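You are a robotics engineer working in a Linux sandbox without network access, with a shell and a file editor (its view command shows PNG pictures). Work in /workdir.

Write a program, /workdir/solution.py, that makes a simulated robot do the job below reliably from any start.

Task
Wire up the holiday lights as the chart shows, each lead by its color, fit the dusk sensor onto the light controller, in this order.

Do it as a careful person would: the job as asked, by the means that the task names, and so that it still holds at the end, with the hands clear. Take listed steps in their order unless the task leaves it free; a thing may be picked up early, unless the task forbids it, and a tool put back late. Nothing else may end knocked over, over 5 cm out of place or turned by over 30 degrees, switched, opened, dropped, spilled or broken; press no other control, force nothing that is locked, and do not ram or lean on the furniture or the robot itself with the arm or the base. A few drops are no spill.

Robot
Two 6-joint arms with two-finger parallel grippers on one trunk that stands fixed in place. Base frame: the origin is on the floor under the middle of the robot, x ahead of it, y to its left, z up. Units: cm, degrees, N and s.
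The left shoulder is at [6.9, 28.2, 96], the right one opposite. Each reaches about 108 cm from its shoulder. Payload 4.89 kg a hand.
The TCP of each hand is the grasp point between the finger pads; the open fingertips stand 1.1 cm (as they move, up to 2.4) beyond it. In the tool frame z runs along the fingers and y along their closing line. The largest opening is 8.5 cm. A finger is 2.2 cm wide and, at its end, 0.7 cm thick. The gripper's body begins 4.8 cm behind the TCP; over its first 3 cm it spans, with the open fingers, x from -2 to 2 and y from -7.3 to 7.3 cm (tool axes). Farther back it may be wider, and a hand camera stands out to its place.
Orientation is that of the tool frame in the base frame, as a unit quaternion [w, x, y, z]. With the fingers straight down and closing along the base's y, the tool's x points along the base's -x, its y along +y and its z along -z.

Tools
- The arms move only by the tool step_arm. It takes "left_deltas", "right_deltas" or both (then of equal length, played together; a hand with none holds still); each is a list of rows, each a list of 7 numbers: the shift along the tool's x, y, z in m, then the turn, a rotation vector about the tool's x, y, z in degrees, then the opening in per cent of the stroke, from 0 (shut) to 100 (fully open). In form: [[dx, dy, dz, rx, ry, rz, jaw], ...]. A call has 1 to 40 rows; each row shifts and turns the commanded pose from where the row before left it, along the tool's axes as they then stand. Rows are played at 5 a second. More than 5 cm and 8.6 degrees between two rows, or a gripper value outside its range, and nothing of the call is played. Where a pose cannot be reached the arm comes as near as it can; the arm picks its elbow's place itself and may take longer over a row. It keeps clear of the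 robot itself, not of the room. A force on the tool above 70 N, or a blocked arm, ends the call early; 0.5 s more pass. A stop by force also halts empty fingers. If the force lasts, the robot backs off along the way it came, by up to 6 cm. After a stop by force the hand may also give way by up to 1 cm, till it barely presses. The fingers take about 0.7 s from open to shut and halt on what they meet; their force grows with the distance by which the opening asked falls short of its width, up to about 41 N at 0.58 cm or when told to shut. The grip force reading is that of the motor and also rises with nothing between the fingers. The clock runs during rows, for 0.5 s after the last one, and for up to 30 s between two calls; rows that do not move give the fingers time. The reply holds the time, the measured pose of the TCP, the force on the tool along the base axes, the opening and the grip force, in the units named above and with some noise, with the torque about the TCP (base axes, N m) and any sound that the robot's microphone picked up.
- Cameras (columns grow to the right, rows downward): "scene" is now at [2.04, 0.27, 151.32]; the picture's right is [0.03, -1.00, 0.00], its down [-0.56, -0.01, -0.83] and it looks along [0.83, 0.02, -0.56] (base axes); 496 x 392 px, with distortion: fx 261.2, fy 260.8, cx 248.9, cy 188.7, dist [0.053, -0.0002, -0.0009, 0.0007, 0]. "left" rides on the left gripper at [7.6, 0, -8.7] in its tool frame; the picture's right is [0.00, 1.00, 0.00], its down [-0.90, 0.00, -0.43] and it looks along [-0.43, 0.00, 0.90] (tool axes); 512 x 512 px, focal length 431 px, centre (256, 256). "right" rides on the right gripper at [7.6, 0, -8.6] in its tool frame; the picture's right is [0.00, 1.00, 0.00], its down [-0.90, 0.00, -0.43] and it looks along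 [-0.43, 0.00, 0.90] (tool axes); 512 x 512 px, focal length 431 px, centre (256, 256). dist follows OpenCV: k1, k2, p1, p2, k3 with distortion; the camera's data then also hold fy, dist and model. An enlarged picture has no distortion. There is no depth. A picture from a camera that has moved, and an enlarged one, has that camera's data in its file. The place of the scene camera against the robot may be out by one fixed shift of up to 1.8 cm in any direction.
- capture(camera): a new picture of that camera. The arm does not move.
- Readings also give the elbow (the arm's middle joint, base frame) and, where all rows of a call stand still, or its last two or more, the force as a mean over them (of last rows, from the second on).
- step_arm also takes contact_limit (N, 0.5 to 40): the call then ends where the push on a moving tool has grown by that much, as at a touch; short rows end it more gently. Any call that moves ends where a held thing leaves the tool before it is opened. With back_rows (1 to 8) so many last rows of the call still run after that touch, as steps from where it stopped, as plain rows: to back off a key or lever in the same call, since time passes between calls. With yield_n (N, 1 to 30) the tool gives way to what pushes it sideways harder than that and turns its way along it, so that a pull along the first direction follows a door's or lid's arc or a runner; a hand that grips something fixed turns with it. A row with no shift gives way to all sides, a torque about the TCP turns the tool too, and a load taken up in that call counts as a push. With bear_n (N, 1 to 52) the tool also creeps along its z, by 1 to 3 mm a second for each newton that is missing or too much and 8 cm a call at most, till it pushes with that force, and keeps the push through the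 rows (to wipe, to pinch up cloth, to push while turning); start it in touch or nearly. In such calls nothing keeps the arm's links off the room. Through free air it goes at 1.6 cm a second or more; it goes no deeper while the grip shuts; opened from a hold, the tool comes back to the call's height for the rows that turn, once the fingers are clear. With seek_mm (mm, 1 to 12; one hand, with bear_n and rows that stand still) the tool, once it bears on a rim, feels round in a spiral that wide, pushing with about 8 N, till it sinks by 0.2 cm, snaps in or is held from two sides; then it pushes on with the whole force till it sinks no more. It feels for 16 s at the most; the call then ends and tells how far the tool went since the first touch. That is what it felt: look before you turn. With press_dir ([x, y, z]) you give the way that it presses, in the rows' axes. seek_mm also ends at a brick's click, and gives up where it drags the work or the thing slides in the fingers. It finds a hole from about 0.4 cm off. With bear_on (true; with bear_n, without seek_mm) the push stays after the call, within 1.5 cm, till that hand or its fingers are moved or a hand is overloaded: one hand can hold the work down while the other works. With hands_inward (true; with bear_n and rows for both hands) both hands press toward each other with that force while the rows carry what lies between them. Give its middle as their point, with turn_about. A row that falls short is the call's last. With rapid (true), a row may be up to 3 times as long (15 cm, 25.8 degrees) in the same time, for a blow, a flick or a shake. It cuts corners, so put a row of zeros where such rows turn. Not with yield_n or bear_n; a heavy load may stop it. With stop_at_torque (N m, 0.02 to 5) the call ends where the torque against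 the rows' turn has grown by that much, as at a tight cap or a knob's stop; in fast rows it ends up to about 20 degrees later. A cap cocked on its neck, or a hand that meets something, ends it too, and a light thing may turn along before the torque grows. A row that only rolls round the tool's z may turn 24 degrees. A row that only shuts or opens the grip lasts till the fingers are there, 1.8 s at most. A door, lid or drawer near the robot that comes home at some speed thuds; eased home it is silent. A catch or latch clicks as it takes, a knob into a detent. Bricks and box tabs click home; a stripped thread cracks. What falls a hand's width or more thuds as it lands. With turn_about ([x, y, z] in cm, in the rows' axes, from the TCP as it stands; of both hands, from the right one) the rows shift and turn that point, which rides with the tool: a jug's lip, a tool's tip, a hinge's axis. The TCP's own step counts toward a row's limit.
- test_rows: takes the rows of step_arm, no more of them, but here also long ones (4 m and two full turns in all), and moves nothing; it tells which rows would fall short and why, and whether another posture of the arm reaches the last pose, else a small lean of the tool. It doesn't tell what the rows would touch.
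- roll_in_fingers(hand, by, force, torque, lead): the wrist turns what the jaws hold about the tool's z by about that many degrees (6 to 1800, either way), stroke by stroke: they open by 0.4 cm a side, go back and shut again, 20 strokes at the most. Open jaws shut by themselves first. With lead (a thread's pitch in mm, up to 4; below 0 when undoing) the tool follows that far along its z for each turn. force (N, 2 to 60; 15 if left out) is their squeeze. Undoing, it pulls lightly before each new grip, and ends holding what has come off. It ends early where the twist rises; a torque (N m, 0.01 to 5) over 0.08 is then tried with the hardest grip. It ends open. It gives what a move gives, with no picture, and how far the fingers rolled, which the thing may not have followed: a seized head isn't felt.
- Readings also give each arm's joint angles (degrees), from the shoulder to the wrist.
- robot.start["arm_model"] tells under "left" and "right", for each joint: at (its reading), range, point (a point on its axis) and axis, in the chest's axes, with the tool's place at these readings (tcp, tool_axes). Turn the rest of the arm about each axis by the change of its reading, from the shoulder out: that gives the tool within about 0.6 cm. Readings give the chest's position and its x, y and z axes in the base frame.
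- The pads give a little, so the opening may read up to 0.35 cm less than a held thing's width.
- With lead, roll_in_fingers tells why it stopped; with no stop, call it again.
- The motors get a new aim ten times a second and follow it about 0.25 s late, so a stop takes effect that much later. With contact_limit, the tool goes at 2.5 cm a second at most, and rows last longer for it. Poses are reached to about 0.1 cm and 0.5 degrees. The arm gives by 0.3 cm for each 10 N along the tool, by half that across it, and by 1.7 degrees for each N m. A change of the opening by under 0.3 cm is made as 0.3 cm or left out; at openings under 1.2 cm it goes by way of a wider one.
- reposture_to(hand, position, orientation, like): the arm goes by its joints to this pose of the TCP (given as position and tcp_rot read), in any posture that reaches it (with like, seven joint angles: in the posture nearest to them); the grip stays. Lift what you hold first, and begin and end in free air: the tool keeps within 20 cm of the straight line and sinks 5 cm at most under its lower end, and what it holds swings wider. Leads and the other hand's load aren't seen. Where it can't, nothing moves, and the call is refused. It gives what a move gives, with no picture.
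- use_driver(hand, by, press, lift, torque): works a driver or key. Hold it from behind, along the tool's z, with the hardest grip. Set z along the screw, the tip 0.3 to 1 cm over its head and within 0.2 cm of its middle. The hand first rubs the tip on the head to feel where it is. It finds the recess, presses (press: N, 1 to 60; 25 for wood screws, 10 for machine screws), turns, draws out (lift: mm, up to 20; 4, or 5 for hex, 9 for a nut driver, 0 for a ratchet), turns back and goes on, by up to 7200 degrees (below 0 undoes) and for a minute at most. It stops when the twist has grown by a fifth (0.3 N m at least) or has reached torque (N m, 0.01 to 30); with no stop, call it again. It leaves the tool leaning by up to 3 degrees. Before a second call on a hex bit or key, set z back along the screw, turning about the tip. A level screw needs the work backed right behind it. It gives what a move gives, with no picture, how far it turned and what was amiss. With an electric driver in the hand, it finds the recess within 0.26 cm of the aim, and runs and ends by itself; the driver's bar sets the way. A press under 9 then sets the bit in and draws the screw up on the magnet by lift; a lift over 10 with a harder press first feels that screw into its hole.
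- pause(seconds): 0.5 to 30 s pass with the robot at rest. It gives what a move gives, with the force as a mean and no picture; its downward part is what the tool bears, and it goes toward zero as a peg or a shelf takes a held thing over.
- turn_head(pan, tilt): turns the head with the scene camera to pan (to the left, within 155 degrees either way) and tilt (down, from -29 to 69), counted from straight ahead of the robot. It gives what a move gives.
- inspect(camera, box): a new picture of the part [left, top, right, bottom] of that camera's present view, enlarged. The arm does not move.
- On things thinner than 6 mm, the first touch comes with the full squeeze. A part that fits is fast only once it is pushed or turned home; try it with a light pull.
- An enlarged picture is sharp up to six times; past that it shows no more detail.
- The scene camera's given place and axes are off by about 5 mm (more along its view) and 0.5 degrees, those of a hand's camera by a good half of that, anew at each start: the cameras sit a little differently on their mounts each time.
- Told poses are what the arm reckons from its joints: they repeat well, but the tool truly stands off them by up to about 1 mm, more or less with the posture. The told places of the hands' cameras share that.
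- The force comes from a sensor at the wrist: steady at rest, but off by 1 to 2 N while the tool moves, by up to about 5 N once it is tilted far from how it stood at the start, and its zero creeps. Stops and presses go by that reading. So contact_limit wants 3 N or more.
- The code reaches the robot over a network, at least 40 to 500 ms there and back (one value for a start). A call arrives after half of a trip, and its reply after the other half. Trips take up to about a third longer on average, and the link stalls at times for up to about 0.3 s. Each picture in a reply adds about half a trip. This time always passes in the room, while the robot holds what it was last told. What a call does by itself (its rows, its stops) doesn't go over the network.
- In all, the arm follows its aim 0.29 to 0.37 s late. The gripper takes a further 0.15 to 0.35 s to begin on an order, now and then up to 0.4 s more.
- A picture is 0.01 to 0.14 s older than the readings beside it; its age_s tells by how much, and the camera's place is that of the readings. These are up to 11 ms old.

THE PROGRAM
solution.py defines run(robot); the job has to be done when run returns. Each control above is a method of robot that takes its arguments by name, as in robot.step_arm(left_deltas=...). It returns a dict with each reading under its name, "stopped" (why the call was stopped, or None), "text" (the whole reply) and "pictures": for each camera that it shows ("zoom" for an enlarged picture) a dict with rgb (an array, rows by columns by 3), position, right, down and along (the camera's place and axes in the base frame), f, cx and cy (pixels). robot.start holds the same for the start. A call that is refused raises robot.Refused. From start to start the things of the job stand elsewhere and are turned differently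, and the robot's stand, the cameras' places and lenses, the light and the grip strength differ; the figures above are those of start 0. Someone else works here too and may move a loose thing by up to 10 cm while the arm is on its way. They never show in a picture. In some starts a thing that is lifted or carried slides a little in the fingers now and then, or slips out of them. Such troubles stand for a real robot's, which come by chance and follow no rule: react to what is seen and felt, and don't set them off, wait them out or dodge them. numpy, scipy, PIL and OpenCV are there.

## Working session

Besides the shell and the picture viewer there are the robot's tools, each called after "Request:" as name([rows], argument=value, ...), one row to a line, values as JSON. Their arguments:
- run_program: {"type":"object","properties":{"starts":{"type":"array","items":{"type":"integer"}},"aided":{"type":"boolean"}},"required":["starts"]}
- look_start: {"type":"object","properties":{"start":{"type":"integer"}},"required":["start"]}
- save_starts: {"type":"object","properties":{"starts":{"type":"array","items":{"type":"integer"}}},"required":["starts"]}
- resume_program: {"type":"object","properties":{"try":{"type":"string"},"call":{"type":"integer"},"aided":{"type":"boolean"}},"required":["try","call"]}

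Start 0 reads:
time_s: 0.0
left_position: [69.66, 32.55, 104.29]
left_tcp_rot: [0.001, 0.002, 1.0, 0.0]
left_ft_force: [0.0, 0.0, 0.0]
left_moment: [0.0, 0.0, 0.0]
left_grip_width: 8.53
left_grip_force: 0.1
left_joint angles: [-3.6, 19.8, 0.0, 81.2, 101.1, 90.0, -3.8]
left_elbow: [20.51, 42.2, 136.0]
right_position: [59.95, -36.36, 108.34]
right_tcp_rot: [0.001, 0.0, 1.0, -0.002]
right_ft_force: [0.0, 0.0, 0.0]
right_moment: [0.0, 0.0, 0.0]
right_grip_width: 8.53
right_grip_force: 0.1
right_joint angles: [-8.2, 5.2, 0.0, 93.4, 98.6, 90.2, -8.2]
right_elbow: [9.9, -41.91, 138.29]
chest position: [0.0, -0.02, 95.99]
chest axes: [[1.0, -0.0004, 0.0], [0.0004, 1.0, 0.0], [0.0, 0.0, 1.0]]
head pan, tilt: [1.5, 34.1]
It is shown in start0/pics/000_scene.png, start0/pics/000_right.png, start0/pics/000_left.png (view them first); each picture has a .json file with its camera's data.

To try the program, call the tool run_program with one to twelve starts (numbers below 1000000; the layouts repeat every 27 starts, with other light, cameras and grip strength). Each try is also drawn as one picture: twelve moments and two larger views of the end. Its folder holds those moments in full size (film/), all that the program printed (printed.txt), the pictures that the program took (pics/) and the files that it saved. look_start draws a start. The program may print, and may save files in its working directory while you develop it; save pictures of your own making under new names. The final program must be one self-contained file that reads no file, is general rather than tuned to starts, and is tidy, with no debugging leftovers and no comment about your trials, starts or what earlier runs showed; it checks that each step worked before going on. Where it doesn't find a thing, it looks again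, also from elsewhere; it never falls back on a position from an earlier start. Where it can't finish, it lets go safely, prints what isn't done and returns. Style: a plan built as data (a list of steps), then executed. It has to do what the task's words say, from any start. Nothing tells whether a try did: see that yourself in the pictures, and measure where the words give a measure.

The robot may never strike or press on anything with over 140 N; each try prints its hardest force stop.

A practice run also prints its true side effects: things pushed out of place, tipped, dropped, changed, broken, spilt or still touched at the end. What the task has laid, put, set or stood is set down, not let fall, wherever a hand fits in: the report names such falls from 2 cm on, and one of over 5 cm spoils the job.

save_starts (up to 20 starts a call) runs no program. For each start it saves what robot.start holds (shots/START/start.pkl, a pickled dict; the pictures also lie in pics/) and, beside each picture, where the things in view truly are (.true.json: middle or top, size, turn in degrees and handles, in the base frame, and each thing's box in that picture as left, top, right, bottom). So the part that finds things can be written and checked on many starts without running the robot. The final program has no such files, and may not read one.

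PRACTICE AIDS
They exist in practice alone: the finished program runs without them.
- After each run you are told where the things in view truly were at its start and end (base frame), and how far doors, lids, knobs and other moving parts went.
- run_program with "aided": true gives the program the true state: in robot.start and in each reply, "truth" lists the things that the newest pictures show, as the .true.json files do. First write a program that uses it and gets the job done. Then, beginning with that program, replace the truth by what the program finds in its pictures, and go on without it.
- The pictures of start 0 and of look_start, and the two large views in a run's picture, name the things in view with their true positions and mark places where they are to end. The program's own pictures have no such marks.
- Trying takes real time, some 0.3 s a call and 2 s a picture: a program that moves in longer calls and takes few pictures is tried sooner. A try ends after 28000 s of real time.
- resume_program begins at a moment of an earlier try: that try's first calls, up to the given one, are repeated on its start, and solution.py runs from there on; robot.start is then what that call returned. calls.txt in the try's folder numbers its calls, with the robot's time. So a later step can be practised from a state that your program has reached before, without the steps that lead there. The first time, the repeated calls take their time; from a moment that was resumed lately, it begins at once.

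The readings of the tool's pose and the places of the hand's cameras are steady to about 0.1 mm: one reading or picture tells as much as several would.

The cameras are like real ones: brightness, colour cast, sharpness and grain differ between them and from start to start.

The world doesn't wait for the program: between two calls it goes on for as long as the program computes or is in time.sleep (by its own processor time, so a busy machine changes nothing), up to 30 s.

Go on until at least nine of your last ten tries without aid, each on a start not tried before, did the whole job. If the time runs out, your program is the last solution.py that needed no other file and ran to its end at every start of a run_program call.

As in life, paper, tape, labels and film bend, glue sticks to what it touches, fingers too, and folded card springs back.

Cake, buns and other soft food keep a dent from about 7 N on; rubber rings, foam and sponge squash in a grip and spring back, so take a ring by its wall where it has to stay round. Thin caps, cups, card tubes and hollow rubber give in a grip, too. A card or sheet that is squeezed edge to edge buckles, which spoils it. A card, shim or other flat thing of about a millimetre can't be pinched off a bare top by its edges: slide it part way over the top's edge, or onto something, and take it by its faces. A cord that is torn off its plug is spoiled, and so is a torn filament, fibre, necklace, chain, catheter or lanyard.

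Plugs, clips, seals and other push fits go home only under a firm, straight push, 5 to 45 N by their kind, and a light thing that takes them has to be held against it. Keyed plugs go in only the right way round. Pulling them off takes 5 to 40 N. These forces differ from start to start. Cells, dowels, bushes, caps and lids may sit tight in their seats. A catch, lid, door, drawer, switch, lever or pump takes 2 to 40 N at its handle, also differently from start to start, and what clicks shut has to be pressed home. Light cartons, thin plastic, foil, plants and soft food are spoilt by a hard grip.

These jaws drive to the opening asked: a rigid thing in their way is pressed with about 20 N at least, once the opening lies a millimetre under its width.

```bash
cd /workdir; ls -laR . | head -50; cat start0/pics/*.json
```

```text
.:
total 16
drwxr-xr-x  4 agent agent 4096 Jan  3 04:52 .
drwxr-xr-x 22 root  root  4096 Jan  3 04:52 ..
drwxr-xr-x  2 agent agent 4096 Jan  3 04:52 pics
drwxr-xr-x  3 agent agent 4096 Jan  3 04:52 start0

./pics:
total 8
drwxr-xr-x 2 agent agent 4096 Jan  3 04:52 .
drwxr-xr-x 4 agent agent 4096 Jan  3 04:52 ..

./start0:
total 12
drwxr-xr-x 3 agent agent 4096 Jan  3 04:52 .
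drwxr-xr-x 4 agent agent 4096 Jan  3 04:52 ..
drwxr-xr-x 2 agent agent 4096 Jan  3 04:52 pics

./start0/pics:
total 996
drwxr-xr-x 2 agent agent   4096 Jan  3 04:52 .
drwxr-xr-x 3 agent agent   4096 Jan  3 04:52 ..
-rw-r--r-- 1 agent agent    193 Jan  1  1970 000_left.json
-rw-r--r-- 1 agent agent 375141 Jan  1  1970 000_left.png
-rw-r--r-- 1 agent agent    195 Jan  1  1970 000_right.json
-rw-r--r-- 1 agent agent 342914 Jan  1  1970 000_right.png
-rw-r--r-- 1 agent agent    270 Jan  1  1970 000_scene.json
-rw-r--r-- 1 agent agent 277338 Jan  1  1970 000_scene.png
{"position": [61.97, 32.62, 113.01], "right": [0.005, 1.0, 0.0004], "down": [0.9025, -0.0048, 0.4306], "along": [0.4306, -0.0018, -0.9025], "f": 431.0, "cx": 256.0, "cy": 256.0, "age_s": 0.035}{"position": [52.22, -36.27, 116.84], "right": [0.0014, 1.0, -0.0031], "down": [0.9027, 0.0001, 0.4304], "along": [0.4304, -0.0034, -0.9027], "f": 431.0, "cx": 256.0, "cy": 256.0, "age_s": 0.047}{"position": [2.04, 0.27, 151.32], "right": [0.0253, -0.9997, 0.0], "down": [-0.5601, -0.0142, -0.8283], "along": [0.828, 0.021, -0.5603], "f": 261.2, "cx": 248.9, "cy": 188.7, "fy": 260.8, "dist": [0.053, -0.0002, -0.0009, 0.0007, 0], "model": "radial", "age_s": 0.044}
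```

View /workdir/start0/pics/000_scene.png

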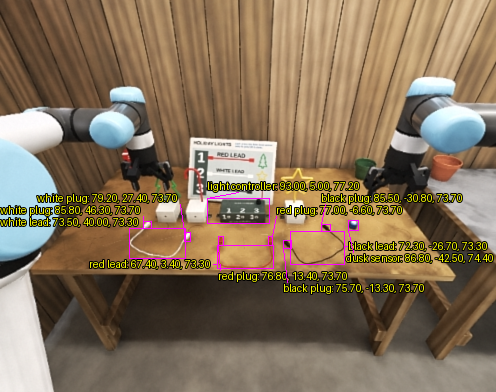

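View /workdir/start0/pics/000_right.png

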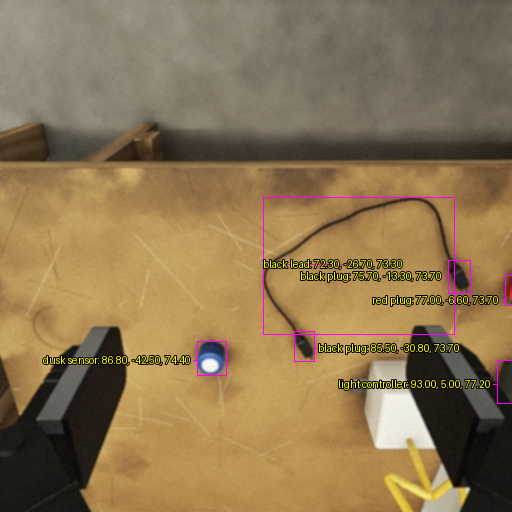

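View /workdir/start0/pics/000_left.png

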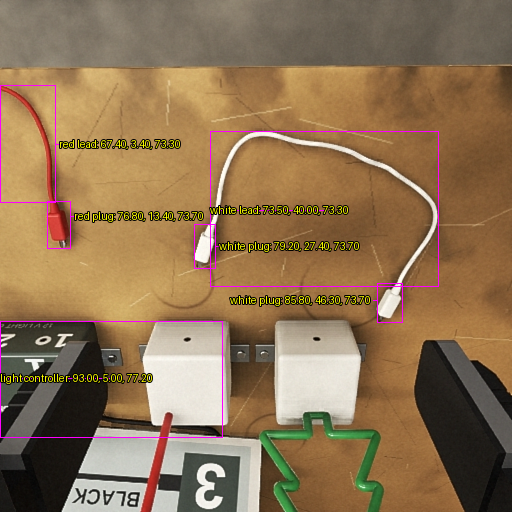

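Request:
save_starts(starts=[0,1,2,3,4,5,6,7,8,9,10,11,12,13])

```text
shots/0: start.pkl, pics/000_scene.true.json, pics/000_right.true.json, pics/000_left.true.json
shots/1: start.pkl, pics/000_scene.true.json, pics/000_right.true.json, pics/000_left.true.json
shots/2: start.pkl, pics/000_scene.true.json, pics/000_right.true.json, pics/000_left.true.json
shots/3: start.pkl, pics/000_scene.true.json, pics/000_right.true.json, pics/000_left.true.json
shots/4: start.pkl, pics/000_scene.true.json, pics/000_right.true.json, pics/000_left.true.json
shots/5: start.pkl, pics/000_scene.true.json, pics/000_right.true.json, pics/000_left.true.json
shots/6: start.pkl, pics/000_scene.true.json, pics/000_right.true.json, pics/000_left.true.json
shots/7: start.pkl, pics/000_scene.true.json, pics/000_right.true.json, pics/000_left.true.json
shots/8: start.pkl, pics/000_scene.true.json, pics/000_right.true.json, pics/000_left.true.json
shots/9: start.pkl, pics/000_scene.true.json, pics/000_right.true.json, pics/000_left.true.json
shots/10: start.pkl, pics/000_scene.true.json, pics/000_right.true.json, pics/000_left.true.json
shots/11: start.pkl, pics/000_scene.true.json, pics/000_right.true.json, pics/000_left.true.json
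shots/12: start.pkl, pics/000_scene.true.json, pics/000_right.true.json, pics/000_left.true.json
shots/13: start.pkl, pics/000_scene.true.json, pics/000_right.true.json, pics/000_left.true.json
```

Request:
look_start(start=1)

```text
time_s: 0.0
left_position: [53.2, 17.81, 104.94]
left_tcp_rot: [0.001, 0.0, 1.0, 0.0]
left_ft_force: [0.0, 0.0, 0.0]
left_moment: [0.0, 0.0, 0.0]
left_grip_width: 8.51
left_grip_force: 0.0
left_joint angles: [12.5, 4.3, 0.0, 99.4, 103.7, 90.0, 12.5]
left_elbow: [8.99, 40.59, 138.43]
right_position: [57.61, -27.67, 102.06]
right_tcp_rot: [0.0, 0.0, 1.0, 0.0]
right_ft_force: [0.0, 0.0, 0.0]
right_moment: [0.0, 0.0, 0.0]
right_grip_width: 8.51
right_grip_force: 0.1
right_joint angles: [1.1, 6.1, 0.0, 101.7, 107.8, 90.0, 1.1]
right_elbow: [10.5, -41.2, 138.31]
chest position: [-0.01, -0.0, 96.01]
chest axes: [[1.0, -0.0004, 0.0], [0.0004, 1.0, 0.0], [0.0, 0.0, 1.0]]
head pan, tilt: [0.7, 35.5]
pictures: runs/002_start1/pics/000_scene.png, runs/002_start1/pics/000_right.png, runs/002_start1/pics/000_left.png
```

```bash
cd /workdir; cat shots/0/pics/000_scene.true.json; echo; python -c "
import pickle
d=pickle.load(open('shots/0/start.pkl','rb'))
for k,v in d.items():
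    if k=='pictures':
        for c,p in v.items(): print(c,{a:(b if a!='rgb' else b.shape) for a,b in p.items()})
    else: print(k,v)
"; nproc; free -g; python -V; pip list 2>/dev/null
```

```text
{"time_s": 0.0, "things": [{"name": "red lead", "centre": [67.4, 3.4, 73.3], "corners": [[66.3, -5.9, 73.2], [74.8, -6.6, 73.7], [74.6, 13.4, 73.7], [65.5, 12.5, 73.2]], "top_z": 73.7, "box": [217, 245, 273, 268]}, {"name": "red plug", "centre": [76.8, 13.4, 73.7], "size": [1.4, 1.4, 4.8], "yaw": -89.0, "tilt": 90, "foot_top_z": [73.0, 74.4], "box": [218, 236, 223, 245]}, {"name": "red plug", "centre": [77.0, -6.6, 73.7], "size": [1.4, 1.4, 4.8], "yaw": -89.0, "tilt": 90, "foot_top_z": [73.0, 74.4], "box": [268, 236, 272, 245]}, {"name": "white lead", "centre": [73.5, 40.0, 73.3], "corners": [[77.1, 28.1, 73.7], [83.7, 47.0, 73.7], [75.7, 49.6, 73.2], [68.6, 31.9, 73.2]], "top_z": 73.7, "box": [129, 228, 185, 258]}, {"name": "white plug", "centre": [85.8, 46.3, 73.7], "size": [1.4, 1.4, 4.8], "yaw": -109.0, "tilt": 90, "foot_top_z": [73.0, 74.4], "box": [143, 221, 151, 228]}, {"name": "white plug", "centre": [79.2, 27.4, 73.7], "size": [1.4, 1.4, 4.8], "yaw": -109.0, "tilt": 90, "foot_top_z": [73.0, 74.4], "box": [184, 232, 190, 241]}, {"name": "black lead", "centre": [72.3, -26.7, 73.3], "corners": [[75.2, -35.7, 73.2], [83.7, -31.8, 73.7], [73.8, -14.4, 73.7], [66.6, -18.8, 73.2]], "top_z": 73.7, "box": [290, 231, 344, 264]}, {"name": "black plug", "centre": [75.7, -13.3, 73.7], "size": [1.4, 1.4, 4.8], "yaw": -61.0, "tilt": 90, "foot_top_z": [73.0, 74.4], "box": [283, 240, 291, 248]}, {"name": "black plug", "centre": [85.5, -30.8, 73.7], "size": [1.4, 1.4, 4.8], "yaw": -60.0, "tilt": 90, "foot_top_z": [73.0, 74.4], "box": [321, 224, 330, 231]}, {"name": "light controller",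 "centre": [93.0, 5.0, 77.2], "size": [24.4, 10.0, 8.4], "yaw": -90.0, "tilt": 0, "foot_top_z": [73.0, 81.4], "box": [207, 198, 269, 223]}, {"name": "dusk sensor", "centre": [86.8, -42.5, 74.4], "size": [3.4, 3.4, 2.8], "yaw": 66.0, "tilt": 0, "foot_top_z": [73.0, 75.8], "box": [348, 220, 358, 230]}]}
stopped None
text time_s: 0.0
left_position: [69.66, 32.55, 104.29]
left_tcp_rot: [0.001, 0.002, 1.0, 0.0]
left_ft_force: [0.0, 0.0, 0.0]
left_moment: [0.0, 0.0, 0.0]
left_grip_width: 8.53
left_grip_force: 0.1
left_joint angles: [-3.6, 19.8, 0.0, 81.2, 101.1, 90.0, -3.8]
left_elbow: [20.51, 42.2, 136.0]
right_position: [59.95, -36.36, 108.34]
right_tcp_rot: [0.001, 0.0, 1.0, -0.002]
right_ft_force: [0.0, 0.0, 0.0]
right_moment: [0.0, 0.0, 0.0]
right_grip_width: 8.53
right_grip_force: 0.1
right_joint angles: [-8.2, 5.2, 0.0, 93.4, 98.6, 90.2, -8.2]
right_elbow: [9.9, -41.91, 138.29]
chest position: [0.0, -0.02, 95.99]
chest axes: [[1.0, -0.0004, 0.0], [0.0004, 1.0, 0.0], [0.0, 0.0, 1.0]]
head pan, tilt: [1.5, 34.1]
time_s 0.0
left_position [69.66, 32.55, 104.29]
left_tcp_rot [0.001, 0.002, 1.0, 0.0]
left_ft_force [0.0, 0.0, 0.0]
left_moment [0.0, 0.0, 0.0]
left_grip_width 8.53
left_grip_force 0.1
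left_joint angles [-3.6, 19.8, 0.0, 81.2, 101.1, 90.0, -3.8]
left_elbow [20.51, 42.2, 136.0]
right_position [59.95, -36.36, 108.34]
right_tcp_rot [0.001, 0.0, 1.0, -0.002]
right_ft_force [0.0, 0.0, 0.0]
right_moment [0.0, 0.0, 0.0]
right_grip_width 8.53
right_grip_force 0.1
right_joint angles [-8.2, 5.2, 0.0, 93.4, 98.6, 90.2, -8.2]
right_elbow [9.9, -41.91, 138.29]
chest position [0.0, -0.02, 95.99]
chest axes [[1.0, -0.0004, 0.0], [0.0004, 1.0, 0.0], [0.0, 0.0, 1.0]]
head pan, tilt [1.5, 34.1]
scene {'position': array([  2.04,   0.27, 151.32]), 'right': array([ 0.0253, -0.9997,  0.    ]), 'down': array([-0.5601, -0.0142, -0.8283]), 'along': array([ 0.828 ,  0.021 , -0.5603]), 'f': 261.2, 'cx': 248.9, 'cy': 188.7, 'fy': 260.8, 'dist': array([ 0.053 , -0.0002, -0.0009,  0.0007,  0.    ]), 'model': 'radial', 'age_s': 0.044, 'rgb': (392, 496, 3)}
right {'position': array([ 52.22, -36.27, 116.84]), 'right': array([ 0.0014,  1.    , -0.0031]), 'down': array([9.027e-01, 1.000e-04, 4.304e-01]), 'along': array([ 0.4304, -0.0034, -0.9027]), 'f': 431.0, 'cx': 256.0, 'cy': 256.0, 'age_s': 0.047, 'rgb': (512, 512, 3)}
left {'position': array([ 61.97,  32.62, 113.01]), 'right': array([5.e-03, 1.e+00, 4.e-04]), 'down': array([ 0.9025, -0.0048,  0.4306]), 'along': array([ 0.4306, -0.0018, -0.9025]), 'f': 431.0, 'cx': 256.0, 'cy': 256.0, 'age_s': 0.035, 'rgb': (512, 512, 3)}
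arm_model {'left': {'at': [-3.59, 19.85, 0.0, 81.17, 101.11, 90.04, -3.81], 'range': [[-170.0, 170.0], [-95.0, 112.0], [0.0, 0.0], [2.0, 164.0], [-66.0, 273.0], [-170.0, 170.0], [-175.0, 175.0]], 'point': [[6.0, 42.0, 0.0], [6.86, 28.23, 0.0], [6.86, 28.23, 0.0], [20.44, 42.2, 39.98], [58.85, 44.61, 32.48], [59.64, 31.94, 32.48], [69.64, 32.57, 22.5]], 'axis': [[0.0, 0.0, -1.0], [-0.0626, 0.998, 0.0], [0.0, 0.0, 0.0], [-0.0626, 0.998, 0.0], [0.0626, -0.998, 0.0], [0.998, 0.0626, 0.0015], [-0.0015, -0.0008, 1.0]], 'slides': [False, False, False, False, False, False, False], 'tcp': [69.66, 32.58, 8.3], 'tool_axes': [[-1.0, 0.0038, -0.0015], [0.0038, 1.0, 0.0008], [0.0015, 0.0008, -1.0]]}, 'right': {'at': [-8.2, 5.15, 0.0, 93.36, 98.6, 90.17, -8.21], 'range': [[-170.0, 170.0], [-95.0, 112.0], [0.0, 0.0], [2.0, 164.0], [-66.0, 273.0], [-170.0, 170.0], [-175.0, 175.0]], 'point': [[6.0, -42.0, 0.0], [7.97, -28.34, 0.0], [7.97, -28.34, 0.0], [9.88, -41.85, 42.33], [48.25, -47.38, 36.52], [50.06, -34.81, 36.52], [59.97, -36.27, 26.54]], 'axis': [[0.0, 0.0, 1.0], [0.1427, 0.9898, 0.0], [0.0, 0.0, 0.0], [0.1427, 0.9898, 0.0], [-0.1427, -0.9898, 0.0], [-0.9898, 0.1427, -0.0014], [0.001, -0.0031, -1.0]], 'slides': [False, False, False, False, False, False, False], 'tcp': [59.99, -36.32, 12.33], 'tool_axes': [[-1.0, 0.0, -0.001], [0.0, 1.0, -0.0031], [0.001, -0.0031, -1.0]]}}
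2
               total        used        free      shared  buff/cache   available
Mem:               3           0           3           0           0           3
Swap:              0           0           0
Python 3.13.15
```

Request:
save_starts(starts=[14,15,16,17,18,19,20,21,22,23,24,25,26])

```text
shots/14: start.pkl, pics/000_scene.true.json, pics/000_right.true.json, pics/000_left.true.json
shots/15: start.pkl, pics/000_scene.true.json, pics/000_right.true.json, pics/000_left.true.json
shots/16: start.pkl, pics/000_scene.true.json, pics/000_right.true.json, pics/000_left.true.json
shots/17: start.pkl, pics/000_scene.true.json, pics/000_right.true.json, pics/000_left.true.json
shots/18: start.pkl, pics/000_scene.true.json, pics/000_right.true.json, pics/000_left.true.json
shots/19: start.pkl, pics/000_scene.true.json, pics/000_right.true.json, pics/000_left.true.json
shots/20: start.pkl, pics/000_scene.true.json, pics/000_right.true.json, pics/000_left.true.json
shots/21: start.pkl, pics/000_scene.true.json, pics/000_right.true.json, pics/000_left.true.json
shots/22: start.pkl, pics/000_scene.true.json, pics/000_right.true.json, pics/000_left.true.json
shots/23: start.pkl, pics/000_scene.true.json, pics/000_right.true.json, pics/000_left.true.json
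shots/24: start.pkl, pics/000_scene.true.json, pics/000_right.true.json, pics/000_left.true.json
shots/25: start.pkl, pics/000_scene.true.json, pics/000_right.true.json, pics/000_left.true.json
shots/26: start.pkl, pics/000_scene.true.json, pics/000_right.true.json, pics/000_left.true.json
```

View /workdir/runs/002_start1/pics/000_scene.png

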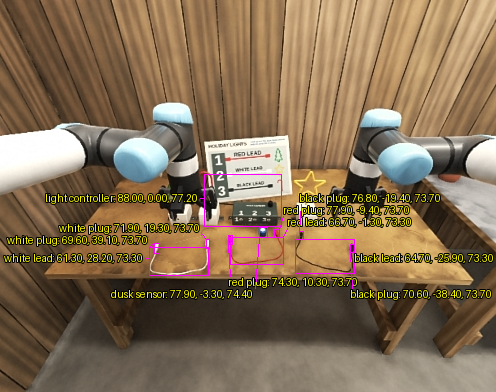

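```bash
cd /workdir; cat > montage.py <<'E'
import pickle, numpy as np, cv2, json
ims=[]
for s in range(27):
    d=pickle.load(open(f'shots/{s}/start.pkl','rb'))
    im=d['pictures']['scene']['rgb'][110:310,90:410]
    im=cv2.resize(im,None,fx=2,fy=2,interpolation=cv2.INTER_CUBIC)
    cv2.putText(im,str(s),(5,25),0,0.9,(255,255,0),2)
    ims.append(im)
    t=json.load(open(f'shots/{s}/pics/000_scene.true.json'))
    print(s, d['pictures']['scene']['position'], d['pictures']['scene']['rgb'].shape, d['pictures']['scene']['f'],d['pictures']['left']['f'],d['pictures']['left']['rgb'].shape,d['chest position'], d['left_position'], d['right_position'])
    for o in t['things']:
        if 'lead' not in o['name']: print('   ',o['name'],o['centre'],o.get('size'),o.get('yaw'),o.get('tilt'))
for k in range(3):
    g=np.vstack([np.hstack(ims[k*9+r*3:k*9+r*3+3]) for r in range(3)])
    cv2.imwrite(f'pics/m{k}.png',g[...,::-1])
E
python montage.py
```

```text
0 [  2.04   0.27 151.32] (392, 496, 3) 261.2 431.0 (512, 512, 3) [0.0, -0.02, 95.99] [69.66, 32.55, 104.29] [59.95, -36.36, 108.34]
    red plug [76.8, 13.4, 73.7] [1.4, 1.4, 4.8] -89.0 90
    red plug [77.0, -6.6, 73.7] [1.4, 1.4, 4.8] -89.0 90
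    white plug [85.8, 46.3, 73.7] [1.4, 1.4, 4.8] -109.0 90
    white plug [79.2, 27.4, 73.7] [1.4, 1.4, 4.8] -109.0 90
    black plug [75.7, -13.3, 73.7] [1.4, 1.4, 4.8] -61.0 90
    black plug [85.5, -30.8, 73.7] [1.4, 1.4, 4.8] -60.0 90
    light controller [93.0, 5.0, 77.2] [24.4, 10.0, 8.4] -90.0 0
    dusk sensor [86.8, -42.5, 74.4] [3.4, 3.4, 2.8] 66.0 0
1 [1.9300e+00 1.3000e-01 1.5106e+02] (392, 496, 3) 250.0 431.0 (512, 512, 3) [-0.01, -0.0, 96.01] [53.2, 17.81, 104.94] [57.61, -27.67, 102.06]
    red plug [74.3, 10.3, 73.7] [1.4, 1.4, 4.8] -80.0 90
    red plug [77.9, -9.4, 73.7] [1.4, 1.4, 4.8] -80.0 90
    white plug [69.6, 39.1, 73.7] [1.4, 1.4, 4.8] -84.0 90
    white plug [71.9, 19.3, 73.7] [1.4, 1.4, 4.8] -84.0 90
    black plug [76.8, -19.4, 73.7] [1.4, 1.4, 4.8] -108.0 90
    black plug [70.6, -38.4, 73.7] [1.4, 1.4, 4.8] -108.0 90
    light controller [88.0, 0.0, 77.2] [24.4, 10.0, 8.4] -90.0 0
    dusk sensor [77.9, -3.3, 74.4] [3.4, 3.4, 2.8] 76.0 0
2 [  0.73  -0.74 148.93] (392, 496, 3) 233.2 431.0 (512, 512, 3) [0.0, 0.0, 95.99] [54.35, 13.63, 106.0] [56.73, -33.92, 102.11]
    red plug [76.3, 7.0, 73.7] [1.4, 1.4, 4.8] -90.0 90
    red plug [76.4, -13.0, 73.7] [1.4, 1.4, 4.8] -90.0 90
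    white plug [63.2, 33.1, 73.7] [1.4, 1.4, 4.8] -65.0 90
    white plug [71.6, 15.0, 73.7] [1.4, 1.4, 4.8] -65.0 90
    black plug [77.3, -19.0, 73.7] [1.4, 1.4, 4.8] -107.0 90
    black plug [71.6, -38.2, 73.7] [1.4, 1.4, 4.8] -107.0 90
    light controller [88.0, 0.0, 77.2] [24.4, 10.0, 8.4] -90.0 0
    dusk sensor [91.0, -34.5, 74.4] [3.4, 3.4, 2.8] 161.0 0
3 [  0.92  -0.64 149.21] (392, 496, 3) 214.7 431.0 (512, 512, 3) [-0.0, 0.01, 96.01] [54.84, 11.69, 101.09] [55.07, -27.42, 101.0]
    red plug [73.7, 6.1, 73.7] [1.4, 1.4, 4.8] -97.0 90
    red plug [71.2, -13.8, 73.7] [1.4, 1.4, 4.8] -97.0 90
    white plug [77.6, 33.1, 73.7] [1.4, 1.4, 4.8] -111.0 90
    white plug [70.5, 14.3, 73.7] [1.4, 1.4, 4.8] -111.0 90
    black plug [62.8, -13.2, 73.7] [1.4, 1.4, 4.8] -69.0 90
    black plug [70.1, -31.9, 73.7] [1.4, 1.4, 4.8] -69.0 90
    light controller [88.0, 0.0, 77.2] [24.4, 10.0, 8.4] -90.0 0
    dusk sensor [77.6, -23.9, 74.4] [3.4, 3.4, 2.8] 126.0 0
4 [  0.99  -0.84 149.33] (392, 496, 3) 212.6 431.0 (512, 512, 3) [0.01, 0.0, 96.0] [65.32, 13.77, 100.99] [56.14, -36.71, 101.76]
    red plug [75.5, -2.9, 73.7] [1.4, 1.4, 4.8] -118.0 90
    red plug [66.2, -20.6, 73.7] [1.4, 1.4, 4.8] -118.0 90
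    white plug [73.2, 27.3, 73.7] [1.4, 1.4, 4.8] -108.0 90
    white plug [67.1, 8.3, 73.7] [1.4, 1.4, 4.8] -108.0 90
    black plug [76.9, -38.2, 73.7] [1.4, 1.4, 4.8] -90.0 90
    light controller [88.0, -10.0, 77.2] [24.4, 10.0, 8.4] -90.0 0
    dusk sensor [78.4, -30.8, 74.4] [3.4, 3.4, 2.8] -146.0 0
5 [  1.85  -1.6  151.14] (392, 496, 3) 211.2 431.0 (512, 512, 3) [-0.0, -0.0, 96.0] [55.83, 24.23, 105.5] [58.38, -35.04, 101.84]
    red plug [73.1, 6.5, 73.7] [1.4, 1.4, 4.8] -75.0 90
    red plug [78.3, -12.8, 73.7] [1.4, 1.4, 4.8] -75.0 90
    white plug [68.4, 32.9, 73.7] [1.4, 1.4, 4.8] -60.0 90
    white plug [78.5, 15.6, 73.7] [1.4, 1.4, 4.8] -60.0 90
    black plug [81.7, -37.0, 73.7] [1.4, 1.4, 4.8] -83.0 90
    light controller [88.0, 0.0, 77.2] [24.4, 10.0, 8.4] -90.0 0
6 [  1.78   1.92 151.11] (392, 496, 3) 209.5 431.0 (512, 512, 3) [0.01, -0.0, 96.0] [68.6, 32.08, 103.45] [64.24, -25.18, 100.62]
    red plug [83.6, 13.1, 73.7] [1.4, 1.4, 4.8] -101.0 90
    red plug [79.8, -6.6, 73.7] [1.4, 1.4, 4.8] -101.0 90
    white plug [67.7, 38.6, 73.7] [1.4, 1.4, 4.8] -74.0 91
    white plug [73.2, 19.4, 73.7] [1.4, 1.4, 4.8] -74.0 90
    black plug [81.9, -15.7, 73.7] [1.4, 1.4, 4.8] -108.0 90
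    black plug [75.9, -34.7, 73.7] [1.4, 1.4, 4.8] -108.0 90
    light controller [93.0, 5.0, 77.2] [24.4, 10.0, 8.4] -90.0 0
7 [  0.75   0.4  148.94] (392, 496, 3) 185.7 431.0 (512, 512, 3) [0.0, 0.01, 96.0] [54.89, 11.39, 108.67] [55.87, -30.99, 110.06]
    red plug [74.4, 7.1, 73.7] [1.4, 1.4, 4.8] -82.0 90
    red plug [77.1, -12.7, 73.7] [1.4, 1.4, 4.8] -82.0 90
    white plug [77.5, 37.1, 73.7] [1.4, 1.4, 4.8] -94.0 90
    white plug [76.1, 17.1, 73.7] [1.4, 1.4, 4.8] -94.0 90
    black plug [65.3, -15.7, 73.7] [1.4, 1.4, 4.8] -88.0 90
    black plug [66.1, -35.7, 73.7] [1.4, 1.4, 4.8] -88.0 90
    light controller [88.0, 0.0, 77.2] [24.4, 10.0, 8.4] -90.0 0
    dusk sensor [79.6, -40.6, 74.4] [3.4, 3.4, 2.8] 139.0 0
8 [1.2400e+00 5.0000e-02 1.4969e+02] (392, 496, 3) 199.6 431.0 (512, 512, 3) [0.02, -0.0, 96.01] [51.76, 21.53, 106.95] [55.64, -20.91, 102.76]
    red plug [81.3, 12.8, 73.7] [1.4, 1.4, 4.8] -108.0 90
    red plug [75.0, -6.2, 73.7] [1.4, 1.4, 4.8] -108.0 90
    white plug [74.1, 40.5, 73.7] [1.4, 1.4, 4.8] -71.0 90
    white plug [80.7, 21.6, 73.7] [1.4, 1.4, 4.8] -71.0 90
    black plug [86.4, -10.0, 73.7] [1.4, 1.4, 4.8] -79.0 90
    black plug [90.3, -29.6, 73.7] [1.4, 1.4, 4.8] -79.0 90
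    light controller [93.0, 5.0, 77.2] [24.4, 10.0, 8.4] -90.0 0
    dusk sensor [83.3, -17.4, 74.4] [3.4, 3.4, 2.8] 81.0 0
9 [  1.08  -0.66 149.45] (392, 496, 3) 237.1 431.0 (512, 512, 3) [-0.01, -0.01, 95.98] [66.22, 25.66, 102.3] [62.17, -30.77, 100.74]
    red plug [78.4, 15.8, 73.7] [1.4, 1.4, 4.8] -107.0 90
    red plug [72.6, -3.3, 73.7] [1.4, 1.4, 4.8] -107.0 90
    white plug [72.6, 29.9, 73.7] [1.4, 1.4, 4.8] -83.0 90
    white plug [75.1, 10.0, 73.7] [1.4, 1.4, 4.8] -84.0 90
    black plug [73.0, -12.3, 73.7] [1.4, 1.4, 4.8] -76.0 90
    black plug [77.9, -31.7, 73.7] [1.4, 1.4, 4.8] -76.0 90
    light controller [88.0, 5.0, 77.2] [24.4, 10.0, 8.4] -90.0 0
    dusk sensor [93.9, -28.6, 74.4] [3.4, 3.4, 2.8] -171.0 0
10 [  1.85   1.23 151.02] (392, 496, 3) 222.4 431.0 (512, 512, 3) [0.0, -0.01, 96.01] [57.11, 24.94, 109.16] [56.84, -23.41, 110.09]
    red plug [66.7, 16.9, 73.7] [1.4, 1.4, 4.8] -64.0 90
    red plug [75.5, -1.1, 73.7] [1.4, 1.4, 4.8] -64.0 90
    white plug [78.4, 43.4, 73.7] [1.4, 1.4, 4.8] -118.0 90
    white plug [69.0, 25.8, 73.7] [1.4, 1.4, 4.8] -118.0 90
    black plug [77.8, -16.2, 73.7] [1.4, 1.4, 4.8] -64.0 90
    black plug [86.7, -34.2, 73.7] [1.4, 1.4, 4.8] -64.0 90
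    light controller [88.0, 5.0, 77.2] [24.4, 10.0, 8.4] -90.0 0
    dusk sensor [76.4, -29.1, 74.4] [3.4, 3.4, 2.8] -117.0 0
11 [  1.63   1.74 150.71] (392, 496, 3) 232.3 431.0 (512, 512, 3) [0.01, -0.01, 96.01] [54.9, 11.47, 109.05] [51.53, -21.99, 109.17]
    red plug [77.1, 9.7, 73.7] [1.4, 1.4, 4.8] -107.0 90
    red plug [71.1, -9.4, 73.7] [1.4, 1.4, 4.8] -107.0 90
    white plug [78.7, 40.4, 73.7] [1.4, 1.4, 4.8] -104.0 90
    white plug [74.0, 20.9, 73.7] [1.4, 1.4, 4.8] -104.0 90
    black plug [78.6, -11.2, 73.7] [1.4, 1.4, 4.8] -103.0 90
    black plug [74.2, -30.7, 73.7] [1.4, 1.4, 4.8] -103.0 90
    light controller [88.0, 0.0, 77.2] [24.4, 10.0, 8.4] -90.0 0
12 [  1.3    0.24 149.79] (392, 496, 3) 247.0 431.0 (512, 512, 3) [-0.01, -0.0, 96.01] [64.25, 20.25, 102.91] [60.82, -30.07, 107.68]
    red plug [83.5, 13.4, 73.7] [1.4, 1.4, 4.8] -95.0 90
    red plug [81.8, -6.5, 73.7] [1.4, 1.4, 4.8] -95.0 90
    white plug [77.9, 44.9, 73.7] [1.4, 1.4, 4.8] -103.0 90
    white plug [73.4, 25.5, 73.7] [1.4, 1.4, 4.8] -103.0 90
    black plug [79.8, -10.4, 73.7] [1.4, 1.4, 4.8] -93.0 90
    black plug [78.9, -30.4, 73.7] [1.4, 1.4, 4.8] -93.0 90
    light controller [93.0, 5.0, 77.2] [24.4, 10.0, 8.4] -90.0 0
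    dusk sensor [88.8, -37.2, 74.4] [3.4, 3.4, 2.8] -114.0 0
13 [  0.56  -2.88 149.3 ] (392, 496, 3) 203.6 431.0 (512, 512, 3) [0.0, -0.01, 96.0] [58.35, 21.88, 109.92] [58.84, -30.49, 103.23]
    red plug [73.1, 21.0, 73.7] [1.4, 1.4, 4.8] -75.0 90
    red plug [78.4, 1.7, 73.7] [1.4, 1.4, 4.8] -74.0 90
    white plug [67.8, 26.7, 73.7] [1.4, 1.4, 4.8] -92.0 90
    white plug [67.1, 6.7, 73.7] [1.4, 1.4, 4.8] -92.0 89
    black plug [77.4, -15.9, 73.7] [1.4, 1.4, 4.8] -61.0 90
    black plug [87.1, -33.4, 73.7] [1.4, 1.4, 4.8] -61.0 90
    light controller [88.0, 0.0, 77.2] [24.4, 10.0, 8.4] -90.0 0
14 [  0.96  -1.17 149.34] (392, 496, 3) 229.7 431.0 (512, 512, 3) [0.01, -0.02, 95.99] [55.12, 10.12, 108.41] [59.18, -44.86, 108.94]
    red plug [77.2, -3.8, 73.7] [1.4, 1.4, 4.8] -120.0 90
    red plug [67.1, -21.1, 73.7] [1.4, 1.4, 4.8] -120.0 90
    white plug [71.6, 27.2, 73.7] [1.4, 1.4, 4.8] -97.0 90
    white plug [69.0, 7.3, 73.7] [1.4, 1.4, 4.8] -97.0 90
    black plug [70.6, -27.4, 73.7] [1.4, 1.4, 4.8] -83.0 90
    black plug [72.9, -47.3, 73.7] [1.4, 1.4, 4.8] -83.0 90
    light controller [88.0, -10.0, 77.2] [24.4, 10.0, 8.4] -90.0 0
15 [  0.94  -0.33 149.23] (392, 496, 3) 223.7 431.0 (512, 512, 3) [-0.01, 0.01, 95.99] [68.33, 21.7, 103.7] [53.21, -28.1, 105.04]
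    red plug [78.6, 8.3, 73.7] [1.4, 1.4, 4.8] -96.0 90
    red plug [76.5, -11.6, 73.7] [1.4, 1.4, 4.8] -96.0 90
    white plug [73.4, 32.0, 73.7] [1.4, 1.4, 4.8] -120.0 90
    white plug [63.5, 14.6, 73.7] [1.4, 1.4, 4.8] -120.0 90
    black plug [69.5, -23.7, 73.7] [1.4, 1.4, 4.8] -61.0 90
    black plug [79.3, -41.2, 73.7] [1.4, 1.4, 4.8] -61.0 90
    light controller [88.0, -5.0, 77.2] [24.4, 10.0, 8.4] -90.0 0
16 [  1.05  -0.34 149.38] (392, 496, 3) 217.0 431.0 (512, 512, 3) [-0.03, -0.0, 96.01] [64.27, 26.73, 102.27] [55.35, -31.52, 100.93]
    red plug [71.4, 6.9, 73.7] [1.4, 1.4, 4.8] -86.0 90
    red plug [72.9, -13.0, 73.7] [1.4, 1.4, 4.8] -86.0 90
    white plug [72.8, 37.3, 73.7] [1.4, 1.4, 4.8] -88.0 90
    white plug [73.7, 17.3, 73.7] [1.4, 1.4, 4.8] -87.0 90
    black plug [79.0, -17.5, 73.7] [1.4, 1.4, 4.8] -123.0 90
    black plug [68.1, -34.2, 73.7] [1.4, 1.4, 4.8] -123.0 90
    light controller [88.0, 0.0, 77.2] [24.4, 10.0, 8.4] -90.0 0
    dusk sensor [75.6, -24.4, 74.4] [3.4, 3.4, 2.8] -155.0 0
17 [ 1.1700e+00 -1.0000e-02  1.4956e+02] (392, 496, 3) 212.8 431.0 (512, 512, 3) [-0.01, -0.01, 96.0] [54.32, 13.89, 107.83] [60.46, -32.77, 107.3]
    red plug [84.0, 14.1, 73.7] [1.4, 1.4, 4.8] -94.0 90
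    red plug [82.7, -5.8, 73.7] [1.4, 1.4, 4.8] -94.0 90
    white plug [80.3, 40.5, 73.7] [1.4, 1.4, 4.8] -109.0 90
    white plug [73.9, 21.6, 73.7] [1.4, 1.4, 4.8] -109.0 90
    black plug [79.6, -18.0, 73.7] [1.4, 1.4, 4.8] -64.0 90
    black plug [88.3, -36.0, 73.7] [1.4, 1.4, 4.8] -64.0 90
    light controller [93.0, 5.0, 77.2] [24.4, 10.0, 8.4] -90.0 0
18 [  0.92  -2.2  149.56] (392, 496, 3) 248.5 431.0 (512, 512, 3) [-0.0, -0.01, 95.99] [55.92, 4.16, 108.23] [51.73, -51.12, 108.72]
    red plug [77.6, -11.4, 73.7] [1.4, 1.4, 4.8] -92.0 90
    red plug [76.9, -31.4, 73.7] [1.4, 1.4, 4.8] -92.0 90
    white plug [78.0, 22.0, 73.7] [1.4, 1.4, 4.8] -88.0 90
    white plug [78.8, 2.0, 73.7] [1.4, 1.4, 4.8] -88.0 90
    black plug [80.0, -35.8, 73.7] [1.4, 1.4, 4.8] -81.0 90
    black plug [83.3, -55.6, 73.7] [1.4, 1.4, 4.8] -80.0 90
    light controller [88.0, -20.0, 77.2] [24.4, 10.0, 8.4] -90.0 0
19 [  1.01   0.22 149.3 ] (392, 496, 3) 191.9 431.0 (512, 512, 3) [-0.0, -0.01, 95.99] [62.84, 18.9, 102.82] [52.32, -33.4, 109.11]
    red plug [70.9, 10.6, 73.7] [1.4, 1.4, 4.8] -84.0 88
    red plug [72.9, -9.3, 73.7] [1.4, 1.4, 4.8] -84.0 90
    white plug [68.9, 30.2, 73.7] [1.4, 1.4, 4.8] -62.0 90
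    white plug [78.5, 12.7, 73.7] [1.4, 1.4, 4.8] -62.0 90
    black plug [72.3, -16.4, 73.7] [1.4, 1.4, 4.8] -85.0 90
    black plug [74.0, -36.4, 73.7] [1.4, 1.4, 4.8] -85.0 90
    light controller [88.0, 0.0, 77.2] [24.4, 10.0, 8.4] -90.0 0
20 [  1.18   0.79 149.64] (392, 496, 3) 190.0 431.0 (512, 512, 3) [0.0, -0.01, 96.02] [60.5, 19.13, 103.59] [69.49, -26.68, 104.05]
    red plug [85.0, 17.3, 73.7] [1.4, 1.4, 4.8] -113.0 90
    red plug [77.3, -1.2, 73.7] [1.4, 1.4, 4.8] -113.0 90
    white plug [78.6, 45.5, 73.7] [1.4, 1.4, 4.8] -80.0 90
    white plug [82.2, 25.8, 73.7] [1.4, 1.4, 4.8] -80.0 90
    black plug [74.1, -10.9, 73.7] [1.4, 1.4, 4.8] -72.0 90
    black plug [80.2, -29.9, 73.7] [1.4, 1.4, 4.8] -72.0 90
    light controller [93.0, 5.0, 77.2] [24.4, 10.0, 8.4] -90.0 0
21 [  0.98   1.28 149.39] (392, 496, 3) 242.7 431.0 (512, 512, 3) [-0.01, -0.01, 96.01] [58.29, 31.13, 108.99] [64.01, -20.26, 106.41]
    red plug [70.4, 16.4, 73.7] [1.4, 1.4, 4.8] -63.0 90
    red plug [79.5, -1.4, 73.7] [1.4, 1.4, 4.8] -63.0 90
    white plug [65.6, 42.1, 73.7] [1.4, 1.4, 4.8] -86.0 90
    white plug [67.0, 22.1, 73.7] [1.4, 1.4, 4.8] -86.0 90
    black plug [69.6, -4.8, 73.7] [1.4, 1.4, 4.8] -106.0 90
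    black plug [64.1, -24.0, 73.7] [1.4, 1.4, 4.8] -106.0 90
    light controller [88.0, 10.0, 77.2] [24.4, 10.0, 8.4] -90.0 0
    dusk sensor [87.7, -24.2, 74.4] [3.4, 3.4, 2.8] 11.0 0
22 [  0.97   1.19 149.36] (392, 496, 3) 239.9 431.0 (512, 512, 3) [-0.01, -0.02, 96.01] [58.02, 28.46, 110.95] [65.36, -28.96, 110.73]
    red plug [67.4, 23.5, 73.7] [1.4, 1.4, 4.8] -60.0 90
    red plug [77.4, 6.2, 73.7] [1.4, 1.4, 4.8] -59.0 90
    white plug [75.0, 42.3, 73.7] [1.4, 1.4, 4.8] -93.0 90
    white plug [73.8, 22.3, 73.7] [1.4, 1.4, 4.8] -93.0 90
    black plug [77.5, -1.0, 73.8] [1.4, 1.4, 4.8] -104.0 86
    black plug [73.6, -20.2, 73.7] [1.4, 1.4, 4.8] -101.0 90
    light controller [88.0, 10.0, 77.2] [24.4, 10.0, 8.4] -90.0 0
    dusk sensor [86.2, -29.0, 74.4] [3.4, 3.4, 2.8] 174.0 0
23 [  0.82  -0.6  149.05] (392, 496, 3) 186.9 431.0 (512, 512, 3) [0.01, -0.0, 96.0] [54.27, 13.99, 107.53] [65.77, -29.85, 108.99]
    red plug [76.9, 12.4, 73.7] [1.4, 1.4, 4.8] -123.0 90
    red plug [66.1, -4.4, 73.7] [1.4, 1.4, 4.8] -123.0 90
    white plug [68.6, 26.2, 73.7] [1.4, 1.4, 4.8] -96.0 90
    white plug [66.4, 6.3, 73.7] [1.4, 1.4, 4.8] -97.0 89
    black plug [73.5, -7.3, 73.7] [1.4, 1.4, 4.8] -117.0 90
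    black plug [64.5, -25.2, 73.7] [1.4, 1.4, 4.8] -117.0 90
    light controller [88.0, 0.0, 77.2] [24.4, 10.0, 8.4] -90.0 0
    dusk sensor [82.1, -31.7, 74.4] [3.4, 3.4, 2.8] 127.0 0
24 [  1.91  -0.67 151.04] (392, 496, 3) 244.9 431.0 (512, 512, 3) [0.01, 0.01, 96.0] [66.42, 29.61, 106.21] [52.39, -19.94, 104.42]
    red plug [82.9, 13.8, 73.7] [1.4, 1.4, 4.8] -98.0 90
    red plug [80.1, -6.0, 73.7] [1.4, 1.4, 4.8] -98.0 90
    white plug [73.5, 38.7, 73.7] [1.4, 1.4, 4.8] -88.0 90
    white plug [74.2, 18.8, 73.7] [1.4, 1.4, 4.8] -88.0 90
    black plug [78.6, -16.2, 73.7] [1.4, 1.4, 4.8] -94.0 90
    black plug [77.2, -36.1, 73.7] [1.4, 1.4, 4.8] -94.0 90
    light controller [93.0, 5.0, 77.2] [24.4, 10.0, 8.4] -90.0 0
    dusk sensor [85.2, -25.3, 74.4] [3.4, 3.4, 2.8] -22.0 0
25 [  0.95  -1.21 149.33] (392, 496, 3) 224.2 431.0 (512, 512, 3) [-0.0, -0.01, 96.01] [54.24, 14.16, 101.07] [50.3, -24.7, 103.53]
    red plug [71.1, 7.0, 73.7] [1.4, 1.4, 4.8] -87.0 88
    red plug [72.2, -13.0, 73.7] [1.4, 1.4, 4.8] -87.0 90
    white plug [75.6, 26.0, 73.7] [1.4, 1.4, 4.8] -83.0 90
    white plug [78.2, 6.1, 73.7] [1.4, 1.4, 4.8] -83.0 90
    black plug [78.3, -20.3, 73.7] [1.4, 1.4, 4.8] -71.0 90
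    black plug [84.9, -39.3, 73.7] [1.4, 1.4, 4.8] -71.0 90
    light controller [88.0, 0.0, 77.2] [24.4, 10.0, 8.4] -90.0 0
26 [  0.79   1.47 149.16] (392, 496, 3) 225.2 431.0 (512, 512, 3) [-0.0, -0.0, 96.0] [57.19, 20.98, 104.08] [53.75, -15.94, 104.72]
    red plug [73.2, 19.8, 73.7] [1.4, 1.4, 4.8] -74.0 90
    red plug [78.8, 0.5, 73.7] [1.4, 1.4, 4.8] -74.0 90
    white plug [63.6, 47.3, 73.7] [1.4, 1.4, 4.8] -58.0 90
    white plug [74.3, 30.4, 73.7] [1.4, 1.4, 4.8] -58.0 90
    black plug [76.6, -7.4, 73.7] [1.4, 1.4, 4.8] -115.0 90
    black plug [68.1, -25.5, 73.7] [1.4, 1.4, 4.8] -115.0 90
    light controller [88.0, 10.0, 77.2] [24.4, 10.0, 8.4] -90.0 0
```

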